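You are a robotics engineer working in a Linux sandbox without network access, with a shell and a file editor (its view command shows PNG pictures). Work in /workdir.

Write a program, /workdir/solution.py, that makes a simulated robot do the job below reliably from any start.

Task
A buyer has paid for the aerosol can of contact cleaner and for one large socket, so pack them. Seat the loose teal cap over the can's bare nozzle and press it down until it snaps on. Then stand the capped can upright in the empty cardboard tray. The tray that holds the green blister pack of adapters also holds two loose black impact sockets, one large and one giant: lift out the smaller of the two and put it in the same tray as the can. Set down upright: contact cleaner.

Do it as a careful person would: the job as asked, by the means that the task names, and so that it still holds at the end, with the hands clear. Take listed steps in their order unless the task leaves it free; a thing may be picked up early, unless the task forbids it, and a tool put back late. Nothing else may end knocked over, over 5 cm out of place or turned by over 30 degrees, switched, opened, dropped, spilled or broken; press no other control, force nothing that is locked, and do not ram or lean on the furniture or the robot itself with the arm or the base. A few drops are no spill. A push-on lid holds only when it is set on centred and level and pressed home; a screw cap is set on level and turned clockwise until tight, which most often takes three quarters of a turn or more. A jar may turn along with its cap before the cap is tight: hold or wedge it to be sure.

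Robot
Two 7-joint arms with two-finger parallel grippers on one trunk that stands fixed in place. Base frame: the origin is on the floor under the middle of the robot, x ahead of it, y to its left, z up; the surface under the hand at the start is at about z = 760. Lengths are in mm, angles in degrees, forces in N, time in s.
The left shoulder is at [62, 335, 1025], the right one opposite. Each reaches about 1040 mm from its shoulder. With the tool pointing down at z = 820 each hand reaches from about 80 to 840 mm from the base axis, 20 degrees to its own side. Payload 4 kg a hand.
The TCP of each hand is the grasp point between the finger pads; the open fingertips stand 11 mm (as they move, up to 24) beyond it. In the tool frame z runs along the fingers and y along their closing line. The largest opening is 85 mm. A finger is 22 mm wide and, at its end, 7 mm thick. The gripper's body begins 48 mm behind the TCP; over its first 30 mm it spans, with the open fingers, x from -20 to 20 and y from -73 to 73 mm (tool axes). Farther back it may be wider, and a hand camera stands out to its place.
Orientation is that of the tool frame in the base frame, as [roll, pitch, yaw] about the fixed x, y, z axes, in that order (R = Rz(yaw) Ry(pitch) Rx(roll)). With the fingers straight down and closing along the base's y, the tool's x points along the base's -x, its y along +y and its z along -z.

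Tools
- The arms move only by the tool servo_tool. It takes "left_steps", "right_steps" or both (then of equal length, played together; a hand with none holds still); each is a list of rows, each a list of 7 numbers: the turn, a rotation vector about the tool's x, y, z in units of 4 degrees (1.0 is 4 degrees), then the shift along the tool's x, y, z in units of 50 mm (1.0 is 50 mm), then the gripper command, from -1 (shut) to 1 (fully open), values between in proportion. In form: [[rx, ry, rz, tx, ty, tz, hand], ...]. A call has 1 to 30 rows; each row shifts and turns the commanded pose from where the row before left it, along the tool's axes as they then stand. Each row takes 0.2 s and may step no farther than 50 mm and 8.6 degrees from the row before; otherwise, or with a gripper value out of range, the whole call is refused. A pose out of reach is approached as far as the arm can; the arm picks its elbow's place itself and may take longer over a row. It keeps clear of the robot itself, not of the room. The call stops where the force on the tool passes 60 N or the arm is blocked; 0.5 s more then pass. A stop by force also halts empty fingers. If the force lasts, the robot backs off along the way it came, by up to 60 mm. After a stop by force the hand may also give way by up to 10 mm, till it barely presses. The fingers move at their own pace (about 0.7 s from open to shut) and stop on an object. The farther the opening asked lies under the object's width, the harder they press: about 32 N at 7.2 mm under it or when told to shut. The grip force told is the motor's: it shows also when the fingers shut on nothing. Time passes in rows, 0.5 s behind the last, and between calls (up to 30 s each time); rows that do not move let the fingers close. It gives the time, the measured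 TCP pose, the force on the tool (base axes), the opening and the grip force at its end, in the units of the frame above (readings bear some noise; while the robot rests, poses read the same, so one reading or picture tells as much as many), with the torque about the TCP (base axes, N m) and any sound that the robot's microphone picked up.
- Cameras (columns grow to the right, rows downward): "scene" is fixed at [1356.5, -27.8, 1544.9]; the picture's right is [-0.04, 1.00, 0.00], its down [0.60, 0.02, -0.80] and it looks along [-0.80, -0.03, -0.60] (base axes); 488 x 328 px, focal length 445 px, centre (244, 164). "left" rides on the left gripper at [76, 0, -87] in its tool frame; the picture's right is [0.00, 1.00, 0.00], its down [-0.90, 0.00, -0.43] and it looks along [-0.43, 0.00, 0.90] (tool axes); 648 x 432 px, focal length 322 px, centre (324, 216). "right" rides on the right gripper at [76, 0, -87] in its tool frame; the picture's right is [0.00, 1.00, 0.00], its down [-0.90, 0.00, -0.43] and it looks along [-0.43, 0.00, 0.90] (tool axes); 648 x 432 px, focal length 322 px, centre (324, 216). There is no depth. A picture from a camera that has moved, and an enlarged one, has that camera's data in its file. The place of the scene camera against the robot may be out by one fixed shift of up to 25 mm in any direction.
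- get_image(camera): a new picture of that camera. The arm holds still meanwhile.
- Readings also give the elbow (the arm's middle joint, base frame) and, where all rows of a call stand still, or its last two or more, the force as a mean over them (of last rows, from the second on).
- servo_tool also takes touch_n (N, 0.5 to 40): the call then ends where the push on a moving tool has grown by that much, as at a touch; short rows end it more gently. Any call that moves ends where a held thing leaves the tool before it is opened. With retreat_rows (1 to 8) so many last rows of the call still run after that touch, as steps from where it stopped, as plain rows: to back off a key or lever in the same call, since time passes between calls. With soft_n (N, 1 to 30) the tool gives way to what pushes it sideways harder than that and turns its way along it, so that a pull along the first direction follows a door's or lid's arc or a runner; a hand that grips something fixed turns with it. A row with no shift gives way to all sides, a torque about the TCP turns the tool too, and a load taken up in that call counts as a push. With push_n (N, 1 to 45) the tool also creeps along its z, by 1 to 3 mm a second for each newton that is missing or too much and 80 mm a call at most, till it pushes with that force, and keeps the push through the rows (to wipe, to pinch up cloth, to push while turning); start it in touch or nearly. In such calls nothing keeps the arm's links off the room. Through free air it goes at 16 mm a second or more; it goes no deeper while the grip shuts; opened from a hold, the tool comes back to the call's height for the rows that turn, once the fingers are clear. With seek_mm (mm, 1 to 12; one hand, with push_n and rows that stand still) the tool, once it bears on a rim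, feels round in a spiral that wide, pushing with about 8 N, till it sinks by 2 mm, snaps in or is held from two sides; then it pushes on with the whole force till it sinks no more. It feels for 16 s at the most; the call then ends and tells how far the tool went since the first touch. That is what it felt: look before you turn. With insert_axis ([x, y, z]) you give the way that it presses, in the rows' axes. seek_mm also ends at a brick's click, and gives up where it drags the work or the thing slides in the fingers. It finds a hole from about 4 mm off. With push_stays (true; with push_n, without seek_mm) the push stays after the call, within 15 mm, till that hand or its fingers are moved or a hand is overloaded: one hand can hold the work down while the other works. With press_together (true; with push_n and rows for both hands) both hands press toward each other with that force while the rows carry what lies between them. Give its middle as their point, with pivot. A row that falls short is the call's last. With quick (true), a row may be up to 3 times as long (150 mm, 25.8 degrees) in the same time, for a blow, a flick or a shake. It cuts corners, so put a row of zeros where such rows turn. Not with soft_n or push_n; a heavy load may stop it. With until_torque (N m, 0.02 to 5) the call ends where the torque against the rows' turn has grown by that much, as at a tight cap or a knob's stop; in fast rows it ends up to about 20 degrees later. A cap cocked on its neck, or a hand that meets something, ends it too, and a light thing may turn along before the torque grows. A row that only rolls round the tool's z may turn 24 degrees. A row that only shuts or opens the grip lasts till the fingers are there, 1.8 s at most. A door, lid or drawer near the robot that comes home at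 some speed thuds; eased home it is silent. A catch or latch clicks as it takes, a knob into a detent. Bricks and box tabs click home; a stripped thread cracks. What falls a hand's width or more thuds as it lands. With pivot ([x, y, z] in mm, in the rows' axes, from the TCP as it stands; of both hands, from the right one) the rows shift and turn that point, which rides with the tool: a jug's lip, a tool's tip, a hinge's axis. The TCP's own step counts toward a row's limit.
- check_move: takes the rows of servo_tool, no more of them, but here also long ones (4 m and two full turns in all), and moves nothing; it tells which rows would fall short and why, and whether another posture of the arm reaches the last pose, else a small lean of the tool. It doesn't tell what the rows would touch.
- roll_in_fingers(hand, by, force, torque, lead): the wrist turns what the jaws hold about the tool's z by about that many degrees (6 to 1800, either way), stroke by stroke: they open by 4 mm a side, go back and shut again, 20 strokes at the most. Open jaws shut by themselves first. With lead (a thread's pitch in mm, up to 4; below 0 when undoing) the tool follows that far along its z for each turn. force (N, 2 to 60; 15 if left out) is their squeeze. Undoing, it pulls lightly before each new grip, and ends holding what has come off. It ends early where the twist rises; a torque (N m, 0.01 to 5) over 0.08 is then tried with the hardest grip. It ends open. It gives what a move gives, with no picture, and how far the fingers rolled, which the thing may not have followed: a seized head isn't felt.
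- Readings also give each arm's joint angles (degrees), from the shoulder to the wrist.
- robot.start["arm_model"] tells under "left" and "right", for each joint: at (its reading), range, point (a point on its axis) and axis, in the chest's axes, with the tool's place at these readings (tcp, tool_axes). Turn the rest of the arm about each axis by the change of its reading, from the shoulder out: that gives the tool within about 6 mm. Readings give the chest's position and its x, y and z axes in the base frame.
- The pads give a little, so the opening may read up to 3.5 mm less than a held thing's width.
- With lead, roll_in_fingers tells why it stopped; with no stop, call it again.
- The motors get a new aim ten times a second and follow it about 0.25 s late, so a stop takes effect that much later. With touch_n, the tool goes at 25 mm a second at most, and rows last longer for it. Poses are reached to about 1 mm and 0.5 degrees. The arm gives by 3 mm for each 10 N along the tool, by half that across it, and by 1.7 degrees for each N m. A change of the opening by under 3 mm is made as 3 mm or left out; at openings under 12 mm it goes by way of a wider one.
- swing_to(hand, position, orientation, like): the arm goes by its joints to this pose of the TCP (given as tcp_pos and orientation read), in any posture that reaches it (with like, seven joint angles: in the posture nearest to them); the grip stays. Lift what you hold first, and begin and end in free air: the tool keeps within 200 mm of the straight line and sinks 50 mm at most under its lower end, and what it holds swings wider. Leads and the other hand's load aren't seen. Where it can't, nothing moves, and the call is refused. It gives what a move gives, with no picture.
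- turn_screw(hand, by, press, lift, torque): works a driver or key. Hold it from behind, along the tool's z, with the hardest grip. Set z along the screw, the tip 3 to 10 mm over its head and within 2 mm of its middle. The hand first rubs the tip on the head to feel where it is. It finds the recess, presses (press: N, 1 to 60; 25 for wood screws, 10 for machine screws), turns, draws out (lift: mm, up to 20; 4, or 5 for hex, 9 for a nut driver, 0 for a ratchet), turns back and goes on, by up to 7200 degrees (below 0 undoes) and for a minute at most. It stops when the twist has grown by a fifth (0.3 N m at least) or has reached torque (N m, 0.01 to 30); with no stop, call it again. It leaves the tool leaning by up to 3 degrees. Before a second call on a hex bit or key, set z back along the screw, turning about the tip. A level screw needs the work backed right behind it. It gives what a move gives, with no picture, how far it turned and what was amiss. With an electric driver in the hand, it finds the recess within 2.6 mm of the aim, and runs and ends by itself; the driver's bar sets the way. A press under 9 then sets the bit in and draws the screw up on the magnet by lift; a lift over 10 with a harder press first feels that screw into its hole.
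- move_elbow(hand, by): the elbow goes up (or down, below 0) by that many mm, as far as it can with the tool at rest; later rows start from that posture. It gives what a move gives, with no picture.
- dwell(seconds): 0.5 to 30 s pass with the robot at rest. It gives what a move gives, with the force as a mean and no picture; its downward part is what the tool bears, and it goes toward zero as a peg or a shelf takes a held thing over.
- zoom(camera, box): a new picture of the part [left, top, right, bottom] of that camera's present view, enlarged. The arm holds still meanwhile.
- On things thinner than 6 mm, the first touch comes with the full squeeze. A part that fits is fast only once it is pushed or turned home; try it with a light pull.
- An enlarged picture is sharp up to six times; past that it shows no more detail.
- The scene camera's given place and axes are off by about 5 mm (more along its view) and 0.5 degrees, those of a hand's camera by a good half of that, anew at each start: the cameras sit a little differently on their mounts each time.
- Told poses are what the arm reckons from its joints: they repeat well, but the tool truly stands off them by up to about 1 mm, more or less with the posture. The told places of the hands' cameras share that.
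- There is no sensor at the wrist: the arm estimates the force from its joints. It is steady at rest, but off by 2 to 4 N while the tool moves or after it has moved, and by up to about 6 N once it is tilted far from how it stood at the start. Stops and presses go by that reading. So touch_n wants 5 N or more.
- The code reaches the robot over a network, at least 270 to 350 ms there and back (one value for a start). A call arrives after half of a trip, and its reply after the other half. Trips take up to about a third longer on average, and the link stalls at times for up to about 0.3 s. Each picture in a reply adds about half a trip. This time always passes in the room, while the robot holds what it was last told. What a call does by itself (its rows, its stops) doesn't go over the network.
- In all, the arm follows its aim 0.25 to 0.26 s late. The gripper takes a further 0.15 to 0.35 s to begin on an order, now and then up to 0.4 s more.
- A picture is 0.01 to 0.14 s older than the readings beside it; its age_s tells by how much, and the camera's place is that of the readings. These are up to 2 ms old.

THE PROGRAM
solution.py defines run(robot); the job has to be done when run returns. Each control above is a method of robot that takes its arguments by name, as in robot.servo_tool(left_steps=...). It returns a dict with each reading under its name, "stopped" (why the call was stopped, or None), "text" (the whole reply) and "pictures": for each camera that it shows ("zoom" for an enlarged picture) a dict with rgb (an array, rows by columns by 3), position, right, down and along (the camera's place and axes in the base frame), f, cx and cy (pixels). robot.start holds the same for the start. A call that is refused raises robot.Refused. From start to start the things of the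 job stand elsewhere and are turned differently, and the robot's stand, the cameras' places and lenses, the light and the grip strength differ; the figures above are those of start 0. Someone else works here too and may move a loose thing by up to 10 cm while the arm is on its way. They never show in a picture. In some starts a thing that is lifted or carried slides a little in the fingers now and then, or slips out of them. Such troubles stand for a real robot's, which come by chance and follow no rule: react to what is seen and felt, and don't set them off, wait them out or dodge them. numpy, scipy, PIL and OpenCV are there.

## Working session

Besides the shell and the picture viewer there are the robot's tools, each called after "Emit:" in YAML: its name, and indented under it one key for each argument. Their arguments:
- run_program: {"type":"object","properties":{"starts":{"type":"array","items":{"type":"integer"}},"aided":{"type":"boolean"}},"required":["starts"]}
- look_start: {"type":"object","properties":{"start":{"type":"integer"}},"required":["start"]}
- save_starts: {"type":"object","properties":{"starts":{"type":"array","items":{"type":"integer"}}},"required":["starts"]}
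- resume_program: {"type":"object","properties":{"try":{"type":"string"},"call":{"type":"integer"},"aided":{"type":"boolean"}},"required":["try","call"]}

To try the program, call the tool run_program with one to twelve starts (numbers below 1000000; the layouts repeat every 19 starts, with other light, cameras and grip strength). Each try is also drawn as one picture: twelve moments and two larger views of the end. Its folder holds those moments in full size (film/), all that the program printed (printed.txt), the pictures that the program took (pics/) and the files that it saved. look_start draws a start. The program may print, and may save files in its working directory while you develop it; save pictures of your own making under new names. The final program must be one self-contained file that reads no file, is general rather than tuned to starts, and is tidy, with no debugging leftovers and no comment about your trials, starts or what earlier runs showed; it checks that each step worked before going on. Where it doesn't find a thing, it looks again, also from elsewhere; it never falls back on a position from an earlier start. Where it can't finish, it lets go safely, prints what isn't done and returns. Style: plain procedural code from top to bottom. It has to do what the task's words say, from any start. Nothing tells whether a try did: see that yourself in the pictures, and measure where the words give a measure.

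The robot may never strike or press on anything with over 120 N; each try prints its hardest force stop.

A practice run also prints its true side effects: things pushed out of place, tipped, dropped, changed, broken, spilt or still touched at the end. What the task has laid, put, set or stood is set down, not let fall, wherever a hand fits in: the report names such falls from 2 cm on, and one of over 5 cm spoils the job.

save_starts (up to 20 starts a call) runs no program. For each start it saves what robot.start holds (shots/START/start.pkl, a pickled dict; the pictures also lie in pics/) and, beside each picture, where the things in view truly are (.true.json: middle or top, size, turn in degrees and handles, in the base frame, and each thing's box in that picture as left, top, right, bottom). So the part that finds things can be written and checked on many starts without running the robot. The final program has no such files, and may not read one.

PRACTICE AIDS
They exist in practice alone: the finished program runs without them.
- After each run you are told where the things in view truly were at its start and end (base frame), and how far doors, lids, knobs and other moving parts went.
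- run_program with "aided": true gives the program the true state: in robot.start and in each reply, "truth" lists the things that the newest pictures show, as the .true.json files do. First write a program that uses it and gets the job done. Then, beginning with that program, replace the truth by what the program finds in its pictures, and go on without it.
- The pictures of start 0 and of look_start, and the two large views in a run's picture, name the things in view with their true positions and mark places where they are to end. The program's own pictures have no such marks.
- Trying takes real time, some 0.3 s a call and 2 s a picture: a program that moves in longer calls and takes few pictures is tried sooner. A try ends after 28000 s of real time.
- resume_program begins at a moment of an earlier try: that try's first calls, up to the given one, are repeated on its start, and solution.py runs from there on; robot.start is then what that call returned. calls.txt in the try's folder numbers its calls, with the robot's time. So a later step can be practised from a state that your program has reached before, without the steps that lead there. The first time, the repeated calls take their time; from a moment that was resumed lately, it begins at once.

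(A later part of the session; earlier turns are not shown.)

View /tmp/a.png

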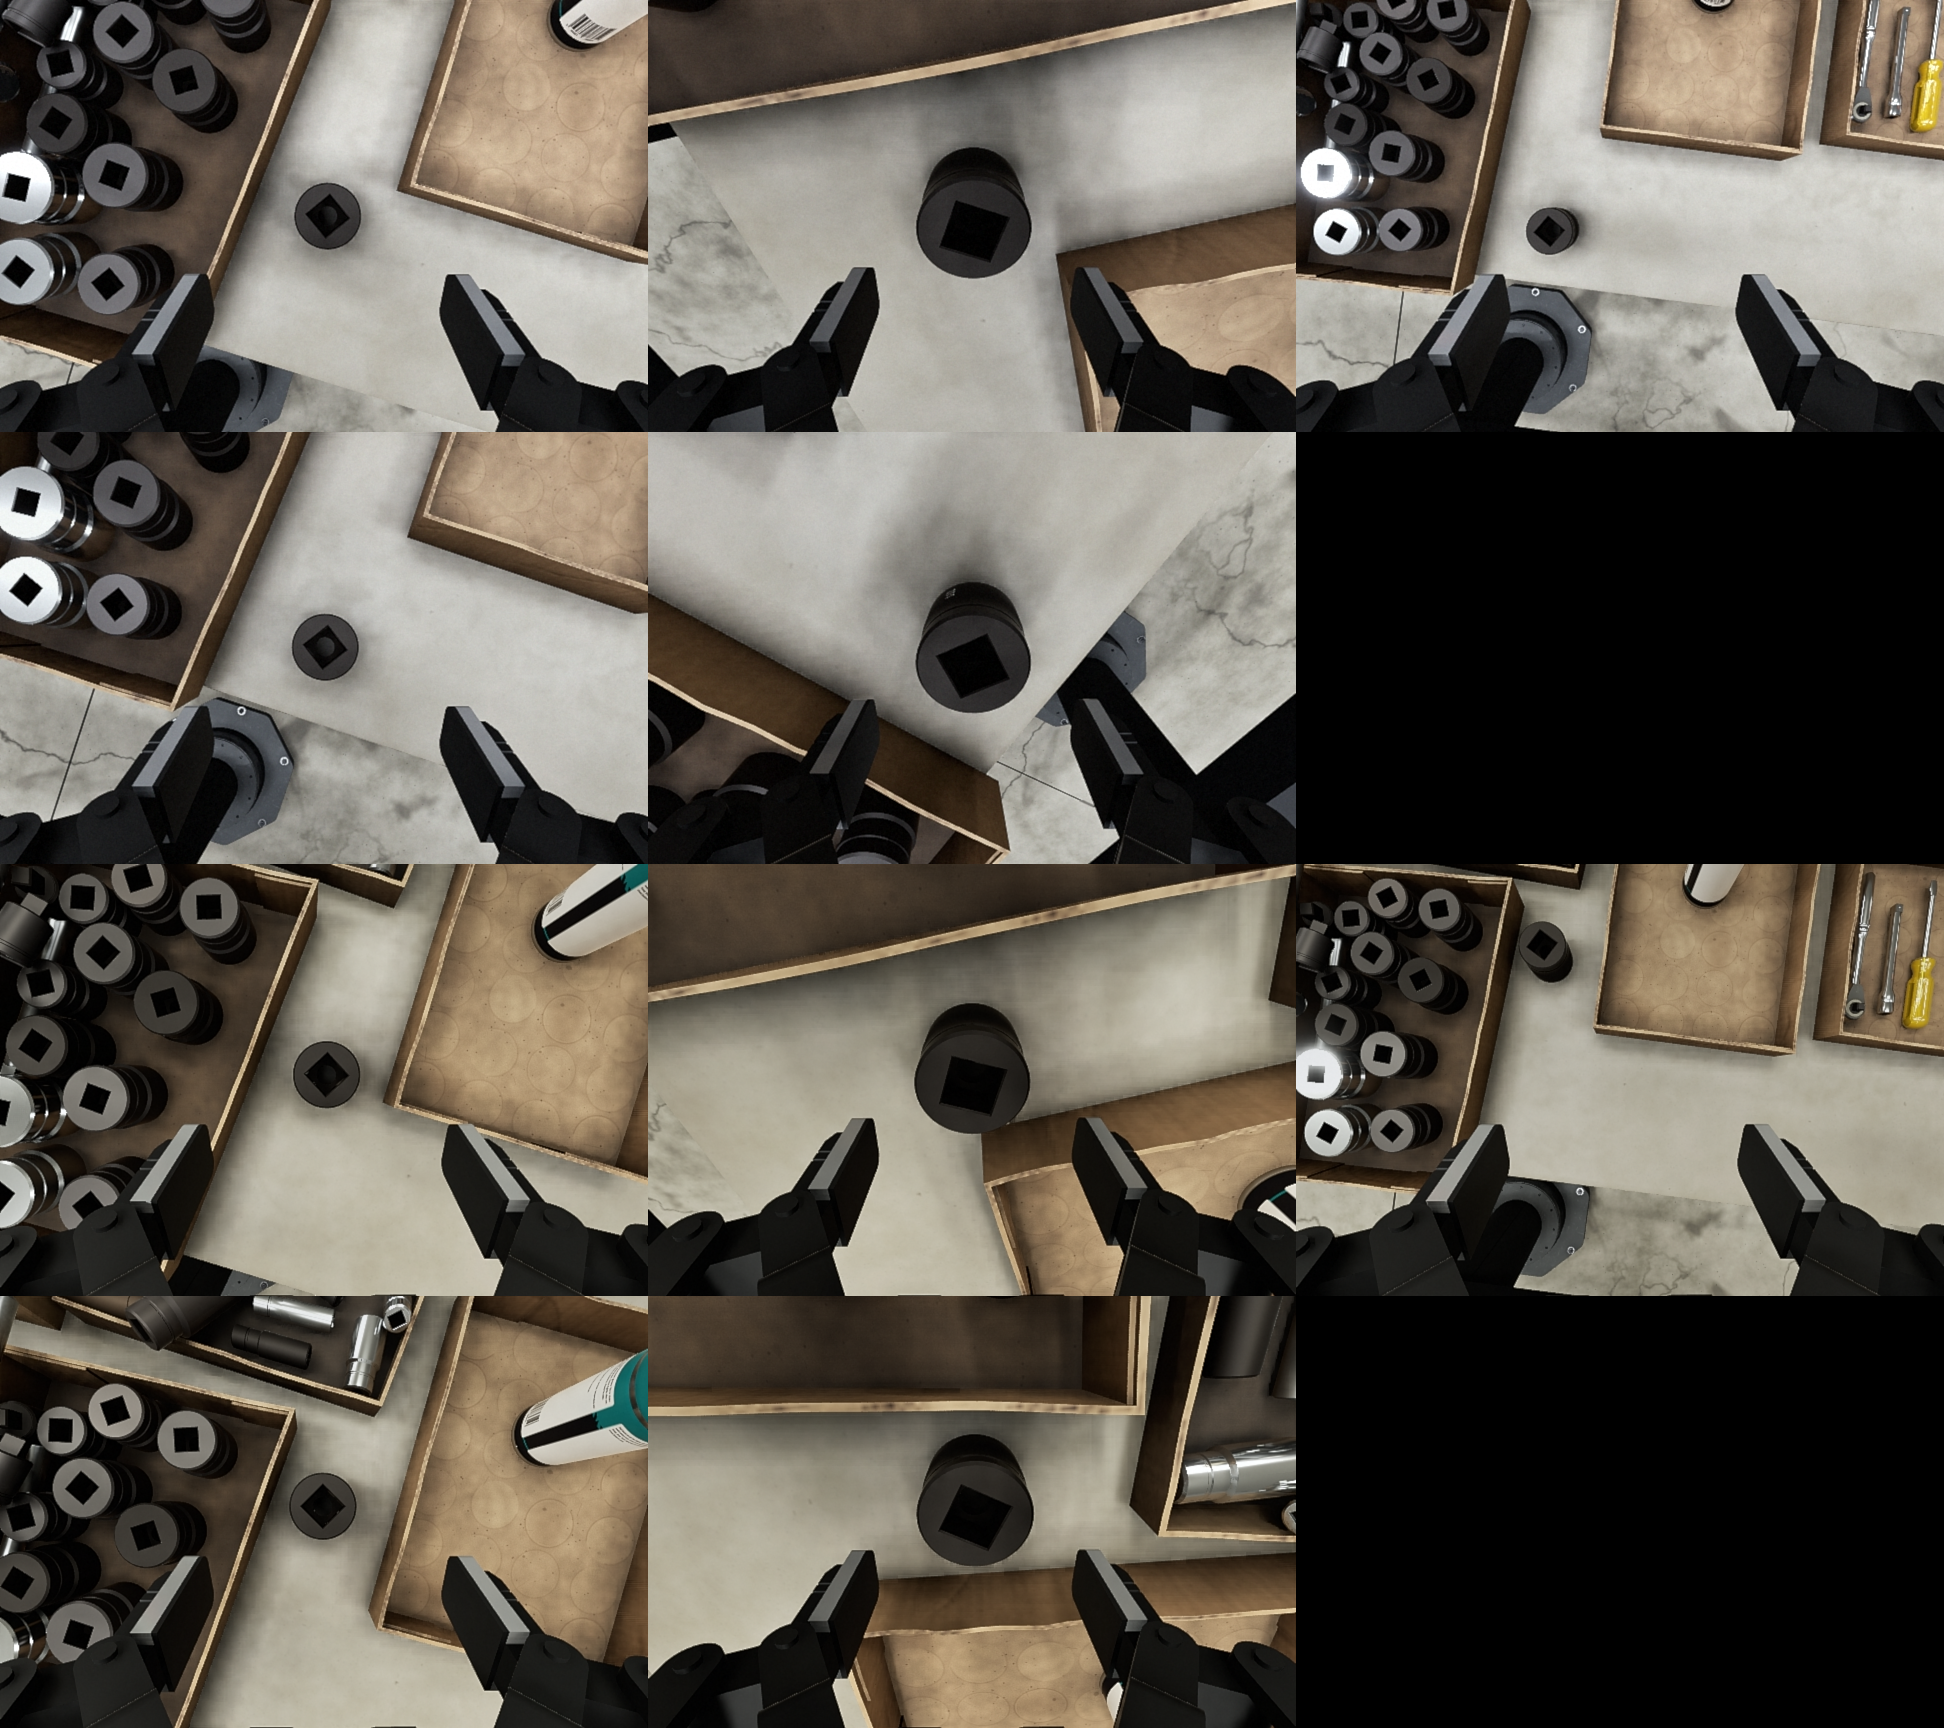

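Emit:
run_program:
  starts: [1010,1011,1012,1013,1014,1015,1016,1017,1018]
  aided: true

```text
start 1010: the program ran to its end; ended at 293 s after 162 calls; force stops 0; side effects: none; picture: runs/036_start1010/film.png
truly, at the start (base frame, mm): contact cleaner can middle [465.0, -119.0, 841.0], turned -89.0 degrees; sold tray top [750.0, -260.0, 764.0], turned -90.0 degrees; large impact socket middle [587.0, 325.0, 792.0], turned -52.0 degrees; socket middle [418.0, 161.0, 794.0], turned -21.0 degrees; impact socket middle [430.0, 86.0, 794.0], turned -34.0 degrees; socket middle [487.0, 180.0, 796.0], turned -86.0 degrees; sliding t-bar middle [554.0, 234.0, 838.0], turned 175.0 degrees; impact socket middle [520.0, 105.0, 796.0], turned -4.0 degrees; sliding head middle [567.0, 233.0, 838.0], slid to 0.0 (shut -171.0, open 197.0); impact socket middle [547.0, 166.0, 795.0], turned -17.0 degrees; heavy socket tray middle [551.0, 118.0, 790.0], turned -90.0 degrees; drive adapter middle [637.0, 201.0, 827.0], turned -6.0 degrees; impact socket middle [598.0, 186.0, 790.0], turned -59.0 degrees; impact socket middle [613.0, 74.0, 794.0], turned -57.0 degrees; impact socket middle [637.0, 136.0, 794.0], turned -26.0 degrees; lid middle [460.0, -250.0, 783.0], turned -90.0 degrees
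truly, at the end (base frame, mm): contact cleaner can middle [806.0, -263.0, 844.0], turned -156.0 degrees; sold tray top [750.0, -260.0, 764.0], turned -90.0 degrees; large impact socket middle [670.0, -222.0, 792.0], turned 85.0 degrees; lid middle [806.0, -263.0, 916.0], turned -163.0 degrees; drive adapter middle [637.0, 201.0, 827.0], turned -6.0 degrees; sliding head middle [567.0, 233.0, 838.0], slid to 0.0 (shut -171.0, open 197.0); sliding t-bar middle [554.0, 234.0, 838.0], turned 175.0 degrees; impact socket middle [613.0, 74.0, 794.0], turned -57.0 degrees; impact socket middle [637.0, 136.0, 794.0], turned -26.0 degrees; impact socket middle [520.0, 105.0, 796.0], turned -4.0 degrees; impact socket middle [547.0, 166.0, 795.0], turned -17.0 degrees; impact socket middle [598.0, 186.0, 790.0], turned -59.0 degrees; sold tray middle [750.0, -260.0, 787.0], turned -90.0 degrees; drive adapter middle [676.0, 213.0, 810.0], turned -77.0 degrees; impact socket middle [699.0, 63.0, 794.0], turned -71.0 degrees; impact socket middle [707.0, 130.0, 791.0], turned -55.0 degrees
truly, parts that move: sliding head slides from -171 (shut) to 197 (open) mm: 0 at the start, 0 to 0 on the way, 0 at the end
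Trying again: the can slid in the fingers
Done: the capped can and the large socket stand in the tray.

start 1011: the program ran to its end; ended at 191 s after 124 calls; force stops 0; side effects: lubricant can tipped; lubricant can/cap on the floor; picture: runs/036_start1011/film.png
truly, at the start (base frame, mm): contact cleaner can middle [524.0, -252.0, 841.0], turned -136.0 degrees; sold tray top [850.0, -360.0, 764.0], turned -90.0 degrees; large impact socket middle [687.0, 225.0, 792.0], turned -52.0 degrees; impact socket middle [530.0, -14.0, 794.0], turned -34.0 degrees; socket middle [518.0, 61.0, 794.0], turned -21.0 degrees; impact socket middle [620.0, 5.0, 796.0], turned -4.0 degrees; socket middle [587.0, 80.0, 796.0], turned -86.0 degrees; sliding t-bar middle [654.0, 134.0, 838.0], turned 175.0 degrees; sliding head middle [667.0, 133.0, 838.0], slid to 0.0 (shut -171.0, open 197.0); lid middle [560.0, -350.0, 783.0], turned -90.0 degrees; impact socket middle [647.0, 66.0, 795.0], turned -17.0 degrees; heavy socket tray middle [651.0, 19.0, 790.0], turned -90.0 degrees; drive adapter middle [737.0, 101.0, 827.0], turned -6.0 degrees; impact socket middle [713.0, -26.0, 794.0], turned -57.0 degrees; impact socket middle [698.0, 86.0, 790.0], turned -59.0 degrees; impact socket middle [737.0, 36.0, 794.0], turned -26.0 degrees
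truly, at the end (base frame, mm): contact cleaner can middle [571.0, -314.0, 793.0], turned -92.0 degrees; sold tray top [850.0, -360.0, 764.0], turned -90.0 degrees; large impact socket middle [687.0, 225.0, 792.0], turned -52.0 degrees; sliding t-bar middle [654.0, 134.0, 838.0], turned 175.0 degrees; sliding head middle [667.0, 133.0, 838.0], slid to 0.0 (shut -171.0, open 197.0); drive adapter middle [737.0, 101.0, 827.0], turned -6.0 degrees; socket middle [587.0, 80.0, 796.0], turned -86.0 degrees; impact socket middle [647.0, 66.0, 795.0], turned -17.0 degrees; socket middle [518.0, 61.0, 794.0], turned -21.0 degrees; impact socket middle [620.0, 5.0, 796.0], turned -4.0 degrees; impact socket middle [698.0, 86.0, 790.0], turned -59.0 degrees; impact socket middle [530.0, -14.0, 794.0], turned -34.0 degrees; giant impact socket middle [611.0, 264.0, 806.0], turned -122.0 degrees; impact socket middle [737.0, 36.0, 794.0], turned -26.0 degrees; heavy socket tray middle [651.0, 19.0, 790.0], turned -90.0 degrees; drive adapter middle [776.0, 113.0, 810.0], turned -77.0 degrees
truly, parts that move: sliding head slides from -171 (shut) to 197 (open) mm: 0 at the start, 0 to 0 on the way, 0 at the end
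Trying again: the can slid in the fingers
Trying again: the held thing slipped out
Trying again: the cap isn't to be seen
Trying again: the cap isn't to be seen
Stopped: the cap isn't to be seen. Not done: snap the cap on; stand the can in the tray; put the socket in the tray; check the tray.

start 1012: the program ran to its end; ended at 281 s after 154 calls; force stops 0; side effects: none; picture: runs/036_start1012/film.png
truly, at the start (base frame, mm): contact cleaner can middle [569.0, -147.0, 841.0], turned -19.0 degrees; sold tray top [800.0, -310.0, 764.0], turned -90.0 degrees; large impact socket middle [637.0, 275.0, 792.0], turned -52.0 degrees; socket middle [468.0, 111.0, 794.0], turned -21.0 degrees; impact socket middle [480.0, 36.0, 794.0], turned -34.0 degrees; socket middle [537.0, 130.0, 796.0], turned -86.0 degrees; sliding t-bar middle [604.0, 184.0, 838.0], turned 175.0 degrees; impact socket middle [570.0, 55.0, 796.0], turned -4.0 degrees; sliding head middle [617.0, 183.0, 838.0], slid to 0.0 (shut -171.0, open 197.0); impact socket middle [597.0, 116.0, 795.0], turned -17.0 degrees; heavy socket tray middle [601.0, 69.0, 790.0], turned -90.0 degrees; drive adapter middle [687.0, 151.0, 827.0], turned -6.0 degrees; impact socket middle [648.0, 136.0, 790.0], turned -59.0 degrees; lid middle [510.0, -300.0, 783.0], turned -90.0 degrees; impact socket middle [663.0, 24.0, 794.0], turned -57.0 degrees; impact socket middle [687.0, 86.0, 794.0], turned -26.0 degrees
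truly, at the end (base frame, mm): contact cleaner can middle [856.0, -313.0, 844.0], turned -73.0 degrees; sold tray top [800.0, -310.0, 764.0], turned -90.0 degrees; large impact socket middle [720.0, -271.0, 792.0], turned 96.0 degrees; lid middle [856.0, -313.0, 916.0], turned -132.0 degrees; sliding head middle [617.0, 183.0, 838.0], slid to 0.0 (shut -171.0, open 197.0); sliding t-bar middle [604.0, 184.0, 838.0], turned 175.0 degrees; drive adapter middle [687.0, 151.0, 827.0], turned -6.0 degrees; impact socket middle [597.0, 116.0, 795.0], turned -17.0 degrees; impact socket middle [570.0, 55.0, 796.0], turned -4.0 degrees; socket middle [537.0, 130.0, 796.0], turned -86.0 degrees; impact socket middle [648.0, 136.0, 790.0], turned -59.0 degrees; impact socket middle [687.0, 86.0, 794.0], turned -26.0 degrees; sold tray middle [800.0, -310.0, 787.0], turned -90.0 degrees; impact socket middle [663.0, 24.0, 794.0], turned -57.0 degrees; drive adapter middle [726.0, 163.0, 810.0], turned -77.0 degrees; heavy socket tray middle [601.0, 69.0, 790.0], turned -90.0 degrees
truly, parts that move: sliding head slides from -171 (shut) to 197 (open) mm: 0 at the start, 0 to 0 on the way, 0 at the end
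Trying again: the held thing slipped out
Done: the capped can and the large socket stand in the tray.

start 1013: the program ran to its end; ended at 229 s after 126 calls; force stops 0; side effects: none; picture: runs/036_start1013/film.png
truly, at the start (base frame, mm): contact cleaner can middle [653.0, -411.0, 841.0], turned 176.0 degrees; sold tray top [877.0, -383.0, 764.0], turned -87.0 degrees; large impact socket middle [637.0, 225.0, 792.0], turned -52.0 degrees; impact socket middle [480.0, -14.0, 794.0], turned -34.0 degrees; socket middle [468.0, 61.0, 794.0], turned -21.0 degrees; impact socket middle [570.0, 5.0, 796.0], turned -4.0 degrees; lid middle [510.0, -350.0, 783.0], turned -90.0 degrees; socket middle [537.0, 80.0, 796.0], turned -86.0 degrees; sliding t-bar middle [604.0, 134.0, 838.0], turned 175.0 degrees; sliding head middle [617.0, 133.0, 838.0], slid to 0.0 (shut -171.0, open 197.0); impact socket middle [597.0, 66.0, 795.0], turned -17.0 degrees; heavy socket tray middle [601.0, 19.0, 790.0], turned -90.0 degrees; impact socket middle [663.0, -26.0, 794.0], turned -57.0 degrees; drive adapter middle [687.0, 101.0, 827.0], turned -6.0 degrees; impact socket middle [648.0, 86.0, 790.0], turned -59.0 degrees; impact socket middle [687.0, 36.0, 794.0], turned -26.0 degrees
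truly, at the end (base frame, mm): contact cleaner can middle [924.0, -381.0, 844.0], turned 151.0 degrees; sold tray top [877.0, -383.0, 764.0], turned -87.0 degrees; large impact socket middle [800.0, -426.0, 792.0], turned -112.0 degrees; lid middle [924.0, -381.0, 916.0], turned -132.0 degrees; sliding head middle [617.0, 133.0, 838.0], slid to 0.0 (shut -171.0, open 197.0); sliding t-bar middle [604.0, 134.0, 838.0], turned 175.0 degrees; drive adapter middle [687.0, 101.0, 827.0], turned -6.0 degrees; impact socket middle [597.0, 66.0, 795.0], turned -17.0 degrees; socket middle [537.0, 80.0, 796.0], turned -86.0 degrees; impact socket middle [648.0, 86.0, 790.0], turned -59.0 degrees; sold tray middle [877.0, -383.0, 787.0], turned -87.0 degrees; impact socket middle [570.0, 5.0, 796.0], turned -4.0 degrees; drive adapter middle [726.0, 113.0, 810.0], turned -77.0 degrees; impact socket middle [687.0, 36.0, 794.0], turned -26.0 degrees; extension bar middle [644.0, 122.0, 774.0], turned 178.0 degrees; socket middle [468.0, 61.0, 794.0], turned -21.0 degrees
truly, parts that move: sliding head slides from -171 (shut) to 197 (open) mm: 0 at the start, 0 to 0 on the way, 0 at the end
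Trying again: the held thing slipped out
Done: the capped can and the large socket stand in the tray.

start 1014: the program ran to its end; ended at 245 s after 132 calls; force stops 0; side effects: none; picture: runs/036_start1014/film.png
truly, at the start (base frame, mm): contact cleaner can middle [571.0, -400.0, 841.0], turned 74.0 degrees; sold tray top [850.0, -310.0, 764.0], turned -90.0 degrees; large impact socket middle [687.0, 275.0, 792.0], turned -52.0 degrees; impact socket middle [530.0, 36.0, 794.0], turned -34.0 degrees; socket middle [518.0, 111.0, 794.0], turned -21.0 degrees; socket middle [587.0, 130.0, 796.0], turned -86.0 degrees; impact socket middle [620.0, 55.0, 796.0], turned -4.0 degrees; sliding t-bar middle [654.0, 184.0, 838.0], turned 175.0 degrees; sliding head middle [667.0, 183.0, 838.0], slid to 0.0 (shut -171.0, open 197.0); impact socket middle [647.0, 116.0, 795.0], turned -17.0 degrees; lid middle [560.0, -300.0, 783.0], turned -90.0 degrees; heavy socket tray middle [651.0, 68.0, 790.0], turned -90.0 degrees; drive adapter middle [737.0, 151.0, 827.0], turned -6.0 degrees; impact socket middle [713.0, 24.0, 794.0], turned -57.0 degrees
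truly, at the end (base frame, mm): contact cleaner can middle [899.0, -312.0, 844.0], turned 44.0 degrees; sold tray top [850.0, -310.0, 764.0], turned -90.0 degrees; large impact socket middle [771.0, -271.0, 792.0], turned 84.0 degrees; lid middle [899.0, -312.0, 916.0], turned 178.0 degrees; sliding t-bar middle [654.0, 184.0, 838.0], turned 175.0 degrees; sliding head middle [667.0, 183.0, 838.0], slid to 0.0 (shut -171.0, open 197.0); socket middle [587.0, 130.0, 796.0], turned -86.0 degrees; drive adapter middle [737.0, 151.0, 827.0], turned -6.0 degrees; impact socket middle [647.0, 116.0, 795.0], turned -17.0 degrees; impact socket middle [620.0, 55.0, 796.0], turned -4.0 degrees; socket middle [518.0, 111.0, 794.0], turned -21.0 degrees; sold tray middle [850.0, -310.0, 787.0], turned -90.0 degrees; impact socket middle [530.0, 36.0, 794.0], turned -34.0 degrees; impact socket middle [698.0, 136.0, 790.0], turned -59.0 degrees; heavy socket tray middle [651.0, 68.0, 790.0], turned -90.0 degrees; impact socket middle [737.0, 86.0, 794.0], turned -26.0 degrees
truly, parts that move: sliding head slides from -171 (shut) to 197 (open) mm: 0 at the start, 0 to 0 on the way, 0 at the end
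Done: the capped can and the large socket stand in the tray.

start 1015: the program ran to its end; ended at 223 s after 128 calls; force stops 0; side effects: none; picture: runs/036_start1015/film.png
truly, at the start (base frame, mm): contact cleaner can middle [529.0, -243.0, 841.0], turned 87.0 degrees; sold tray top [750.0, -360.0, 764.0], turned -90.0 degrees; large impact socket middle [587.0, 225.0, 792.0], turned -52.0 degrees; sliding t-bar middle [554.0, 134.0, 838.0], turned 175.0 degrees; sliding head middle [567.0, 133.0, 838.0], slid to 0.0 (shut -171.0, open 197.0); socket middle [487.0, 80.0, 796.0], turned -86.0 degrees; socket middle [418.0, 61.0, 794.0], turned -21.0 degrees; impact socket middle [520.0, 5.0, 796.0], turned -4.0 degrees; impact socket middle [430.0, -14.0, 794.0], turned -34.0 degrees; impact socket middle [547.0, 66.0, 795.0], turned -17.0 degrees; drive adapter middle [637.0, 101.0, 827.0], turned -6.0 degrees; lid middle [460.0, -350.0, 783.0], turned -90.0 degrees; impact socket middle [598.0, 86.0, 790.0], turned -59.0 degrees; heavy socket tray middle [551.0, 18.0, 790.0], turned -90.0 degrees; impact socket middle [613.0, -26.0, 794.0], turned -57.0 degrees; impact socket middle [637.0, 36.0, 794.0], turned -26.0 degrees
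truly, at the end (base frame, mm): contact cleaner can middle [803.0, -362.0, 844.0], turned 30.0 degrees; sold tray top [750.0, -360.0, 764.0], turned -90.0 degrees; large impact socket middle [671.0, -401.0, 792.0], turned -121.0 degrees; lid middle [803.0, -362.0, 916.0], turned -137.0 degrees; sliding head middle [567.0, 133.0, 838.0], slid to 0.0 (shut -171.0, open 197.0); sliding t-bar middle [554.0, 134.0, 838.0], turned 175.0 degrees; drive adapter middle [637.0, 101.0, 827.0], turned -6.0 degrees; drive adapter middle [676.0, 113.0, 810.0], turned -77.0 degrees; impact socket middle [547.0, 66.0, 795.0], turned -17.0 degrees; impact socket middle [598.0, 86.0, 790.0], turned -59.0 degrees; impact socket middle [637.0, 36.0, 794.0], turned -26.0 degrees; sold tray middle [750.0, -360.0, 787.0], turned -90.0 degrees; impact socket middle [679.0, 74.0, 789.0], turned -77.0 degrees; flat screwdriver middle [867.0, 185.0, 873.0], turned 3.0 degrees; socket middle [487.0, 80.0, 796.0], turned -86.0 degrees; flat screwdriver middle [847.0, 182.0, 841.0], turned 3.0 degrees
truly, parts that move: sliding head slides from -171 (shut) to 197 (open) mm: 0 at the start, 0 to 0 on the way, 0 at the end
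Done: the capped can and the large socket stand in the tray.

start 1016: the program ran to its end; ended at 646 s after 341 calls; force stops 0; side effects: socket large tipped; socket large was dropped, not set down; large impact socket was let fall 6 cm into its place; picture: runs/036_start1016/film.png
truly, at the start (base frame, mm): contact cleaner can middle [527.0, -155.0, 841.0], turned 84.0 degrees; sold tray top [800.0, -260.0, 764.0], turned -90.0 degrees; large impact socket middle [637.0, 325.0, 792.0], turned -52.0 degrees; lid middle [510.0, -250.0, 783.0], turned -90.0 degrees; impact socket middle [480.0, 86.0, 794.0], turned -34.0 degrees; socket middle [468.0, 161.0, 794.0], turned -21.0 degrees; socket middle [537.0, 180.0, 796.0], turned -86.0 degrees; impact socket middle [570.0, 105.0, 796.0], turned -4.0 degrees; sliding t-bar middle [604.0, 234.0, 838.0], turned 175.0 degrees; impact socket middle [597.0, 166.0, 795.0], turned -17.0 degrees; sliding head middle [617.0, 233.0, 838.0], slid to 0.0 (shut -171.0, open 197.0); heavy socket tray middle [601.0, 118.0, 790.0], turned -90.0 degrees; sold tray middle [800.0, -260.0, 787.0], turned -90.0 degrees; impact socket middle [663.0, 74.0, 794.0], turned -57.0 degrees
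truly, at the end (base frame, mm): contact cleaner can middle [847.0, -265.0, 844.0], turned 37.0 degrees; sold tray top [803.0, -273.0, 764.0], turned -87.0 degrees; large impact socket middle [691.0, -202.0, 792.0], turned -114.0 degrees; sliding t-bar middle [604.0, 234.0, 838.0], turned 175.0 degrees; sliding head middle [617.0, 233.0, 838.0], slid to 0.0 (shut -171.0, open 197.0); drive adapter middle [687.0, 201.0, 827.0], turned -6.0 degrees; socket middle [537.0, 180.0, 796.0], turned -86.0 degrees; impact socket middle [570.0, 105.0, 796.0], turned -4.0 degrees; impact socket middle [597.0, 166.0, 795.0], turned -17.0 degrees; socket middle [468.0, 161.0, 794.0], turned -21.0 degrees; impact socket middle [480.0, 86.0, 794.0], turned -34.0 degrees; impact socket middle [648.0, 186.0, 790.0], turned -59.0 degrees; impact socket middle [663.0, 74.0, 794.0], turned -57.0 degrees; heavy socket tray middle [601.0, 118.0, 790.0], turned -90.0 degrees; impact socket middle [687.0, 136.0, 794.0], turned -26.0 degrees; drive adapter middle [726.0, 213.0, 810.0], turned -77.0 degrees
truly, parts that move: sliding head slides from -171 (shut) to 197 (open) mm: 0 at the start, 0 to 0 on the way, 0 at the end; pliers handle turns from 0 (shut) to 32 (open) degrees: 13 at the start, 13 to 13 on the way, 13 at the end
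Trying again: the held thing slipped out
Trying again: the held thing slipped out
Trying again: the socket isn't where it was seen
Trying again: the socket isn't where it was seen
Trying again: the socket isn't where it was seen
Trying again: the held thing slipped out
Trying again: the thing isn't where it was seen
Trying again: the thing isn't where it was seen
Trying again: the thing isn't where it was seen
Trying again: the thing isn't where it was seen
Trying again: the thing isn't where it was seen
Trying again: the large socket isn't to be seen
Trying again: the large socket isn't to be seen
Stopped: the large socket isn't to be seen. Not done: put the socket in the tray; check the tray.

start 1017: the program ran to its end; ended at 316 s after 173 calls; force stops 0; side effects: none; picture: runs/036_start1017/film.png
truly, at the start (base frame, mm): contact cleaner can middle [701.0, -176.0, 841.0], turned -89.0 degrees; sold tray top [750.0, -360.0, 764.0], turned -90.0 degrees; large impact socket middle [587.0, 225.0, 792.0], turned -52.0 degrees; lid middle [460.0, -350.0, 783.0], turned -90.0 degrees; sliding t-bar middle [554.0, 134.0, 838.0], turned 175.0 degrees; sliding head middle [567.0, 133.0, 838.0], slid to 0.0 (shut -171.0, open 197.0); socket middle [487.0, 80.0, 796.0], turned -86.0 degrees; socket middle [418.0, 61.0, 794.0], turned -21.0 degrees; impact socket middle [547.0, 66.0, 795.0], turned -17.0 degrees; impact socket middle [520.0, 5.0, 796.0], turned -4.0 degrees; impact socket middle [430.0, -14.0, 794.0], turned -34.0 degrees; drive adapter middle [637.0, 101.0, 827.0], turned -6.0 degrees; impact socket middle [598.0, 86.0, 790.0], turned -59.0 degrees; heavy socket tray middle [551.0, 18.0, 790.0], turned -90.0 degrees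; giant impact socket middle [511.0, 264.0, 806.0], turned -122.0 degrees; impact socket middle [637.0, 36.0, 794.0], turned -26.0 degrees
truly, at the end (base frame, mm): contact cleaner can middle [808.0, -360.0, 844.0], turned -117.0 degrees; sold tray top [750.0, -360.0, 764.0], turned -90.0 degrees; large impact socket middle [672.0, -400.0, 792.0], turned -130.0 degrees; lid middle [808.0, -360.0, 916.0], turned -115.0 degrees; sliding head middle [567.0, 133.0, 838.0], slid to 0.0 (shut -171.0, open 197.0); sliding t-bar middle [554.0, 134.0, 838.0], turned 175.0 degrees; drive adapter middle [637.0, 101.0, 827.0], turned -6.0 degrees; drive adapter middle [676.0, 113.0, 810.0], turned -77.0 degrees; impact socket middle [547.0, 66.0, 795.0], turned -17.0 degrees; impact socket middle [598.0, 86.0, 790.0], turned -59.0 degrees; impact socket middle [637.0, 36.0, 794.0], turned -26.0 degrees; sold tray middle [750.0, -360.0, 787.0], turned -90.0 degrees; socket middle [487.0, 80.0, 796.0], turned -86.0 degrees; impact socket middle [679.0, 74.0, 789.0], turned -77.0 degrees; flat screwdriver middle [867.0, 185.0, 873.0], turned 3.0 degrees; flat screwdriver middle [847.0, 182.0, 841.0], turned 3.0 degrees
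truly, parts that move: sliding head slides from -171 (shut) to 197 (open) mm: 0 at the start, 0 to 0 on the way, 0 at the end
Trying again: the can slid in the fingers
Trying again: the held thing slipped out
Done: the capped can and the large socket stand in the tray.

start 1018: the program ran to its end; ended at 249 s after 136 calls; force stops 0; side effects: none; picture: runs/036_start1018/film.png
truly, at the start (base frame, mm): contact cleaner can middle [629.0, -74.0, 841.0], turned 106.0 degrees; sold tray top [850.0, -260.0, 764.0], turned -90.0 degrees; large impact socket middle [687.0, 325.0, 792.0], turned -52.0 degrees; socket middle [518.0, 161.0, 794.0], turned -21.0 degrees; impact socket middle [530.0, 86.0, 794.0], turned -34.0 degrees; lid middle [560.0, -250.0, 783.0], turned -90.0 degrees; socket middle [587.0, 180.0, 796.0], turned -86.0 degrees; impact socket middle [620.0, 105.0, 796.0], turned -4.0 degrees; sliding t-bar middle [654.0, 234.0, 838.0], turned 175.0 degrees; impact socket middle [647.0, 166.0, 795.0], turned -17.0 degrees; sliding head middle [667.0, 233.0, 838.0], slid to 0.0 (shut -171.0, open 197.0); heavy socket tray middle [651.0, 118.0, 790.0], turned -90.0 degrees; impact socket middle [698.0, 186.0, 790.0], turned -59.0 degrees; impact socket middle [713.0, 74.0, 794.0], turned -57.0 degrees; drive adapter middle [737.0, 201.0, 827.0], turned -6.0 degrees; impact socket middle [737.0, 136.0, 794.0], turned -26.0 degrees
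truly, at the end (base frame, mm): contact cleaner can middle [905.0, -262.0, 844.0], turned 67.0 degrees; sold tray top [850.0, -260.0, 764.0], turned -90.0 degrees; large impact socket middle [770.0, -220.0, 792.0], turned 84.0 degrees; lid middle [905.0, -262.0, 916.0], turned -115.0 degrees; sliding t-bar middle [654.0, 234.0, 838.0], turned 175.0 degrees; sliding head middle [667.0, 233.0, 838.0], slid to 0.0 (shut -171.0, open 197.0); impact socket middle [620.0, 105.0, 796.0], turned -4.0 degrees; socket middle [587.0, 180.0, 796.0], turned -86.0 degrees; impact socket middle [647.0, 166.0, 795.0], turned -17.0 degrees; impact socket middle [530.0, 86.0, 794.0], turned -34.0 degrees; drive adapter middle [737.0, 201.0, 827.0], turned -6.0 degrees; sold tray middle [850.0, -260.0, 787.0], turned -90.0 degrees; socket middle [518.0, 161.0, 794.0], turned -21.0 degrees; impact socket middle [713.0, 74.0, 794.0], turned -57.0 degrees; heavy socket tray middle [651.0, 118.0, 790.0], turned -90.0 degrees; impact socket middle [698.0, 186.0, 790.0], turned -59.0 degrees
truly, parts that move: sliding head slides from -171 (shut) to 197 (open) mm: 0 at the start, 0 to 0 on the way, 0 at the end
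Done: the capped can and the large socket stand in the tray.
```

```bash
cd /workdir && dev/ev.sh runs/036_start101{0,1,2,3,6,7}; cat src/z_dev.py; cat dev/t25.py
```

```text
== runs/036_start1010
75:PRINT Trying again: the can slid in the fingers
225:PRINT Done: the capped can and the large socket stand in the tray.
226:mount {'left': array([-0.49888815 2.35839192 0. ]) 'right': array([0.04694726 0.58717275 0.76414277])} clock 292.4
== runs/036_start1011
86:PRINT Trying again: the can slid in the fingers
119: t139.6 r [687.6 -306.4 992.5] [28.4 70.1] F [-1.1 -0.6 -1] gap 52.3 0.1 el 1370 the held thing left the tool pop
122:PRINT Trying again: the held thing slipped out
126: t142.3 r [687.3 -306.8 1059.1] [28.2 70] F [-1.8 -1.4 -1.4] gap 85.2 0.1 el 1401 thud
128: t148.1 r [499.5 -279.5 1100.2] [6.9 25.2] F [-0.3 -2.4 -2.3] gap 85.2 0 el 1445 thud thud
150:PRINT Trying again: the cap isn't to be seen
171:PRINT Trying again: the cap isn't to be seen
192:PRINT Stopped: the cap isn't to be seen. Not done: snap the cap on; stand the can in the tray; put the socket in the tray; check the tray.
193:mount {'left': array([0. 0. 0.]) 'right': array([ 0.06387352 -0.28995448 -3.72704197])} clock 189.3
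== runs/036_start1012
177: t222.6 r [605.2 -123.9 875.3] [78.8 0.1] F [0.1 0.5 2] gap 45.9 0 el 1320 the held thing left the tool 
179:PRINT Trying again: the held thing slipped out
223:PRINT Done: the capped can and the large socket stand in the tray.
224:mount {'left': array([2.92772318 3.57150559 0. ]) 'right': array([-0.25272661 -0.56316791 0.05571259])} clock 279.9
== runs/036_start1013
137:PRINT Trying again: the held thing slipped out
177:PRINT Done: the capped can and the large socket stand in the tray.
178:mount {'left': array([-2.0116561 -2.35247604 0. ]) 'right': array([ 1.36813884 -2.30216628 -1.59942793])} clock 228.3
== runs/036_start1016
169: t218.5 r [660.8 -141.9 875.6] [42.9 0.2] F [-0.6 -0.5 -0.8] gap 48.4 0.1 el 1284 the held thing left the tool 
174:PRINT Trying again: the held thing slipped out
198: t257.4 r [705.3 -201.4 875.4] [-1.7 0.2] F [0.4 -0.8 0.6] gap 48.4 0.2 el 1255 the held thing left the tool 
200:PRINT Trying again: the held thing slipped out
232:PRINT Trying again: the socket isn't where it was seen
259:PRINT Trying again: the socket isn't where it was seen
286:PRINT Trying again: the socket isn't where it was seen
315: t401.8 r [690.5 -185.8 869.7] [93.1 0] F [0.4 -0.5 0.1] gap 48.4 0 el 1248 the held thing left the tool 
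317:PRINT Trying again: the held thing slipped out
332:PRINT Trying again: the thing isn't where it was seen
346:PRINT Trying again: the thing isn't where it was seen
379:PRINT Trying again: the thing isn't where it was seen
412:PRINT Trying again: the thing isn't where it was seen
445:PRINT Trying again: the thing isn't where it was seen
494:PRINT Trying again: the large socket isn't to be seen
545:PRINT Trying again: the large socket isn't to be seen
595:PRINT Stopped: the large socket isn't to be seen. Not done: put the socket in the tray; check the tray.
596:mount {'left': array([-0.28562767 1.63123053 0. ]) 'right': array([-0.49143002 4.23916513 -0.91079931])} clock 645.6
== runs/036_start1017
79:PRINT Trying again: the can slid in the fingers
193: t255.9 r [572.7 -171.7 875.4] [75.6 0] F [0.1 1 0.9] gap 48.4 0.1 el 1348 the held thing left the tool 
195:PRINT Trying again: the held thing slipped out
243:PRINT Done: the capped can and the large socket stand in the tray.
244:mount {'left': array([-2.05349548 3.38539566 0. ]) 'right': array([0.58777128 1.6964188 1.9559863 ])} clock 314.7


# ================= development hooks (not part of the final program)
import pickle, builtins, functools, sys, time
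LOG = open('log.txt', 'w')
def log(*a): builtins.print(*a, file=LOG, flush=True)
def print(*a): builtins.print(*a); log('PRINT', *a)
_T = {}; _n = [0]
_K = {'lid': 'lid', 'contact cleaner can': 'can', 'large impact socket': 'sock', 'sold tray': 'tray'}
def _r(v):
    if isinstance(v, dict): return v.get('name') or 'pic%s' % v.get('n')
    if isinstance(v, (tuple, list)): return [_r(x) for x in v]
    if isinstance(v, np.ndarray): return np.round(v, 1).tolist() if v.size < 10 else 'arr'
    if isinstance(v, float): return round(float(v), 1)
    return getattr(v, '__name__', v)
def _truth(reply):
    for t in reply.get('truth') or []:
        n = _K.get(t['name'])
        if n:
            c = np.array(t.get('centre', t.get('top')))
            if n not in _T or np.abs(c - _T[n]['c']).max() > 1.5 or t.get('tilt') != _T[n].get('tilt'):
                if n != 'tray' or n not in _T or np.abs(c - _T[n]['c'])[:2].max() > 1.5: log('        truth', n, c, 'tilt', t.get('tilt'), 'yaw', t['yaw'])
            _T[n] = dict(t, c=c)
_call = call
def call(control, **k):
    r = _call(control, **k)
    if 'camera' in k:
        if r.get('heard'): log('    HEARD in picture', r['heard'])
        if not _n[0]: log('image keys', list(r))
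        _truth(r); return r
    h = k.get('hand') or ('left' if 'left_steps' in k else 'right')
    log('    t%.1f' % r['clock'], h[0], r[h + '_tcp_pos'], _r(attitude(h)), 'F', r[h + '_wrist_force'], 'gap', r[h + '_finger_gap'], r[h + '_grasp_force'],
        'J', np.round(r[h + '_joint angles']).astype(int).tolist(), 'el', int(r[h + '_elbow'][2]), (r['stopped'] or '')[30:90], r.get('heard', ''))
    _truth(r)
    return r
_add = add_layers
def add_layers(pic, hand, position, axes, gap):
    _n[0] += 1; pic['n'] = _n[0]
    raw = {k: pic[k] for k in ('rgb', 'position', 'right', 'down', 'along', 'f', 'cx', 'cy')}
    out = _add(pic, hand, position, axes, gap)
    pickle.dump(dict(pic=raw, cam=hand, cast=state['cast'][hand], T=dict(_T), r={k: v for k, v in state['reading'].items() if k not in ('pictures', 'truth')}), open('p%03d_%s.pkl' % (_n[0], hand), 'wb'))
    return out
def _trace(name):
    f = globals()[name]
    @functools.wraps(f)
    def g(*a, **k):
        t0 = time.process_time(); out = f(*a, **k); log('  ', name, _r(a), '->', _r(out), '%.1fs' % (time.process_time() - t0)); return out
    globals()[name] = g
for _name in ['find_cap', 'find_close_cap', 'slide_clear', 'find_bare_can', 'find_valve', 'find_tray', 'find_pack', 'find_socket', 'roomiest_yaw', 'handover_spot', 'place_for_socket', 'side_yaw', 'find_fallen_cap', 'find_fallen_can', 'find_fallen_socket', 'tip_over', 'carry', 'least_tilt']:
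    if _name in globals(): _trace(_name)
_run = run
def run(robot):
    _truth(robot.start)
    _run(robot)
    log('mount', state['mount'], 'clock', state['reading']['clock'])

import glob,re,collections,numpy as np
seen={}
for d in sorted(glob.glob('runs/0[123]*_start*')):
    try: t=open(d+'/log.txt').read()
    except: continue
    if 'FORCED' in t and 'FORCED release' not in t: continue
    seen[d]=t
C=collections.Counter(); N=collections.Counter(); ev=[]
for d,t in seen.items():
    prev={}
    for l in t.splitlines():
        m=re.match(r'\s+t([\d.]+) ([lr]) \[(.*?)\] \[(.*?)\].* gap ([\d.]+) ([\d.]+)',l)
        if not m: continue
        h=m[2]; p=np.array(eval(m[3])); gap=float(m[5]); f=float(m[6]); tilt=eval(m[4])[1]
        if h in prev and prev[h][2]>8 and prev[h][1]<68 and np.linalg.norm(p-prev[h][0])>15:
            kind='can' if tilt>60 else 'sock' if prev[h][1]<60.3 else 'cap'
            dp=p-prev[h][0]; ph='across' if np.hypot(*dp[:2])>15 else 'up' if dp[2]>0 else 'down'
            N[kind,h,ph]+=1
            if 'left the tool' in l or f<2: C[kind,h,ph]+=1; ev.append((d[5:],kind,h,ph))
        prev[h]=(p,gap,f)
for k in sorted(N): print(k,C[k],'/',N[k])
print([e[0] for e in ev if e[2]=='l' and e[3]=='across'])
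print(collections.Counter(e[0].split('start')[1] for e in ev))
print(len({d.split('start')[1] for d in seen}))
```

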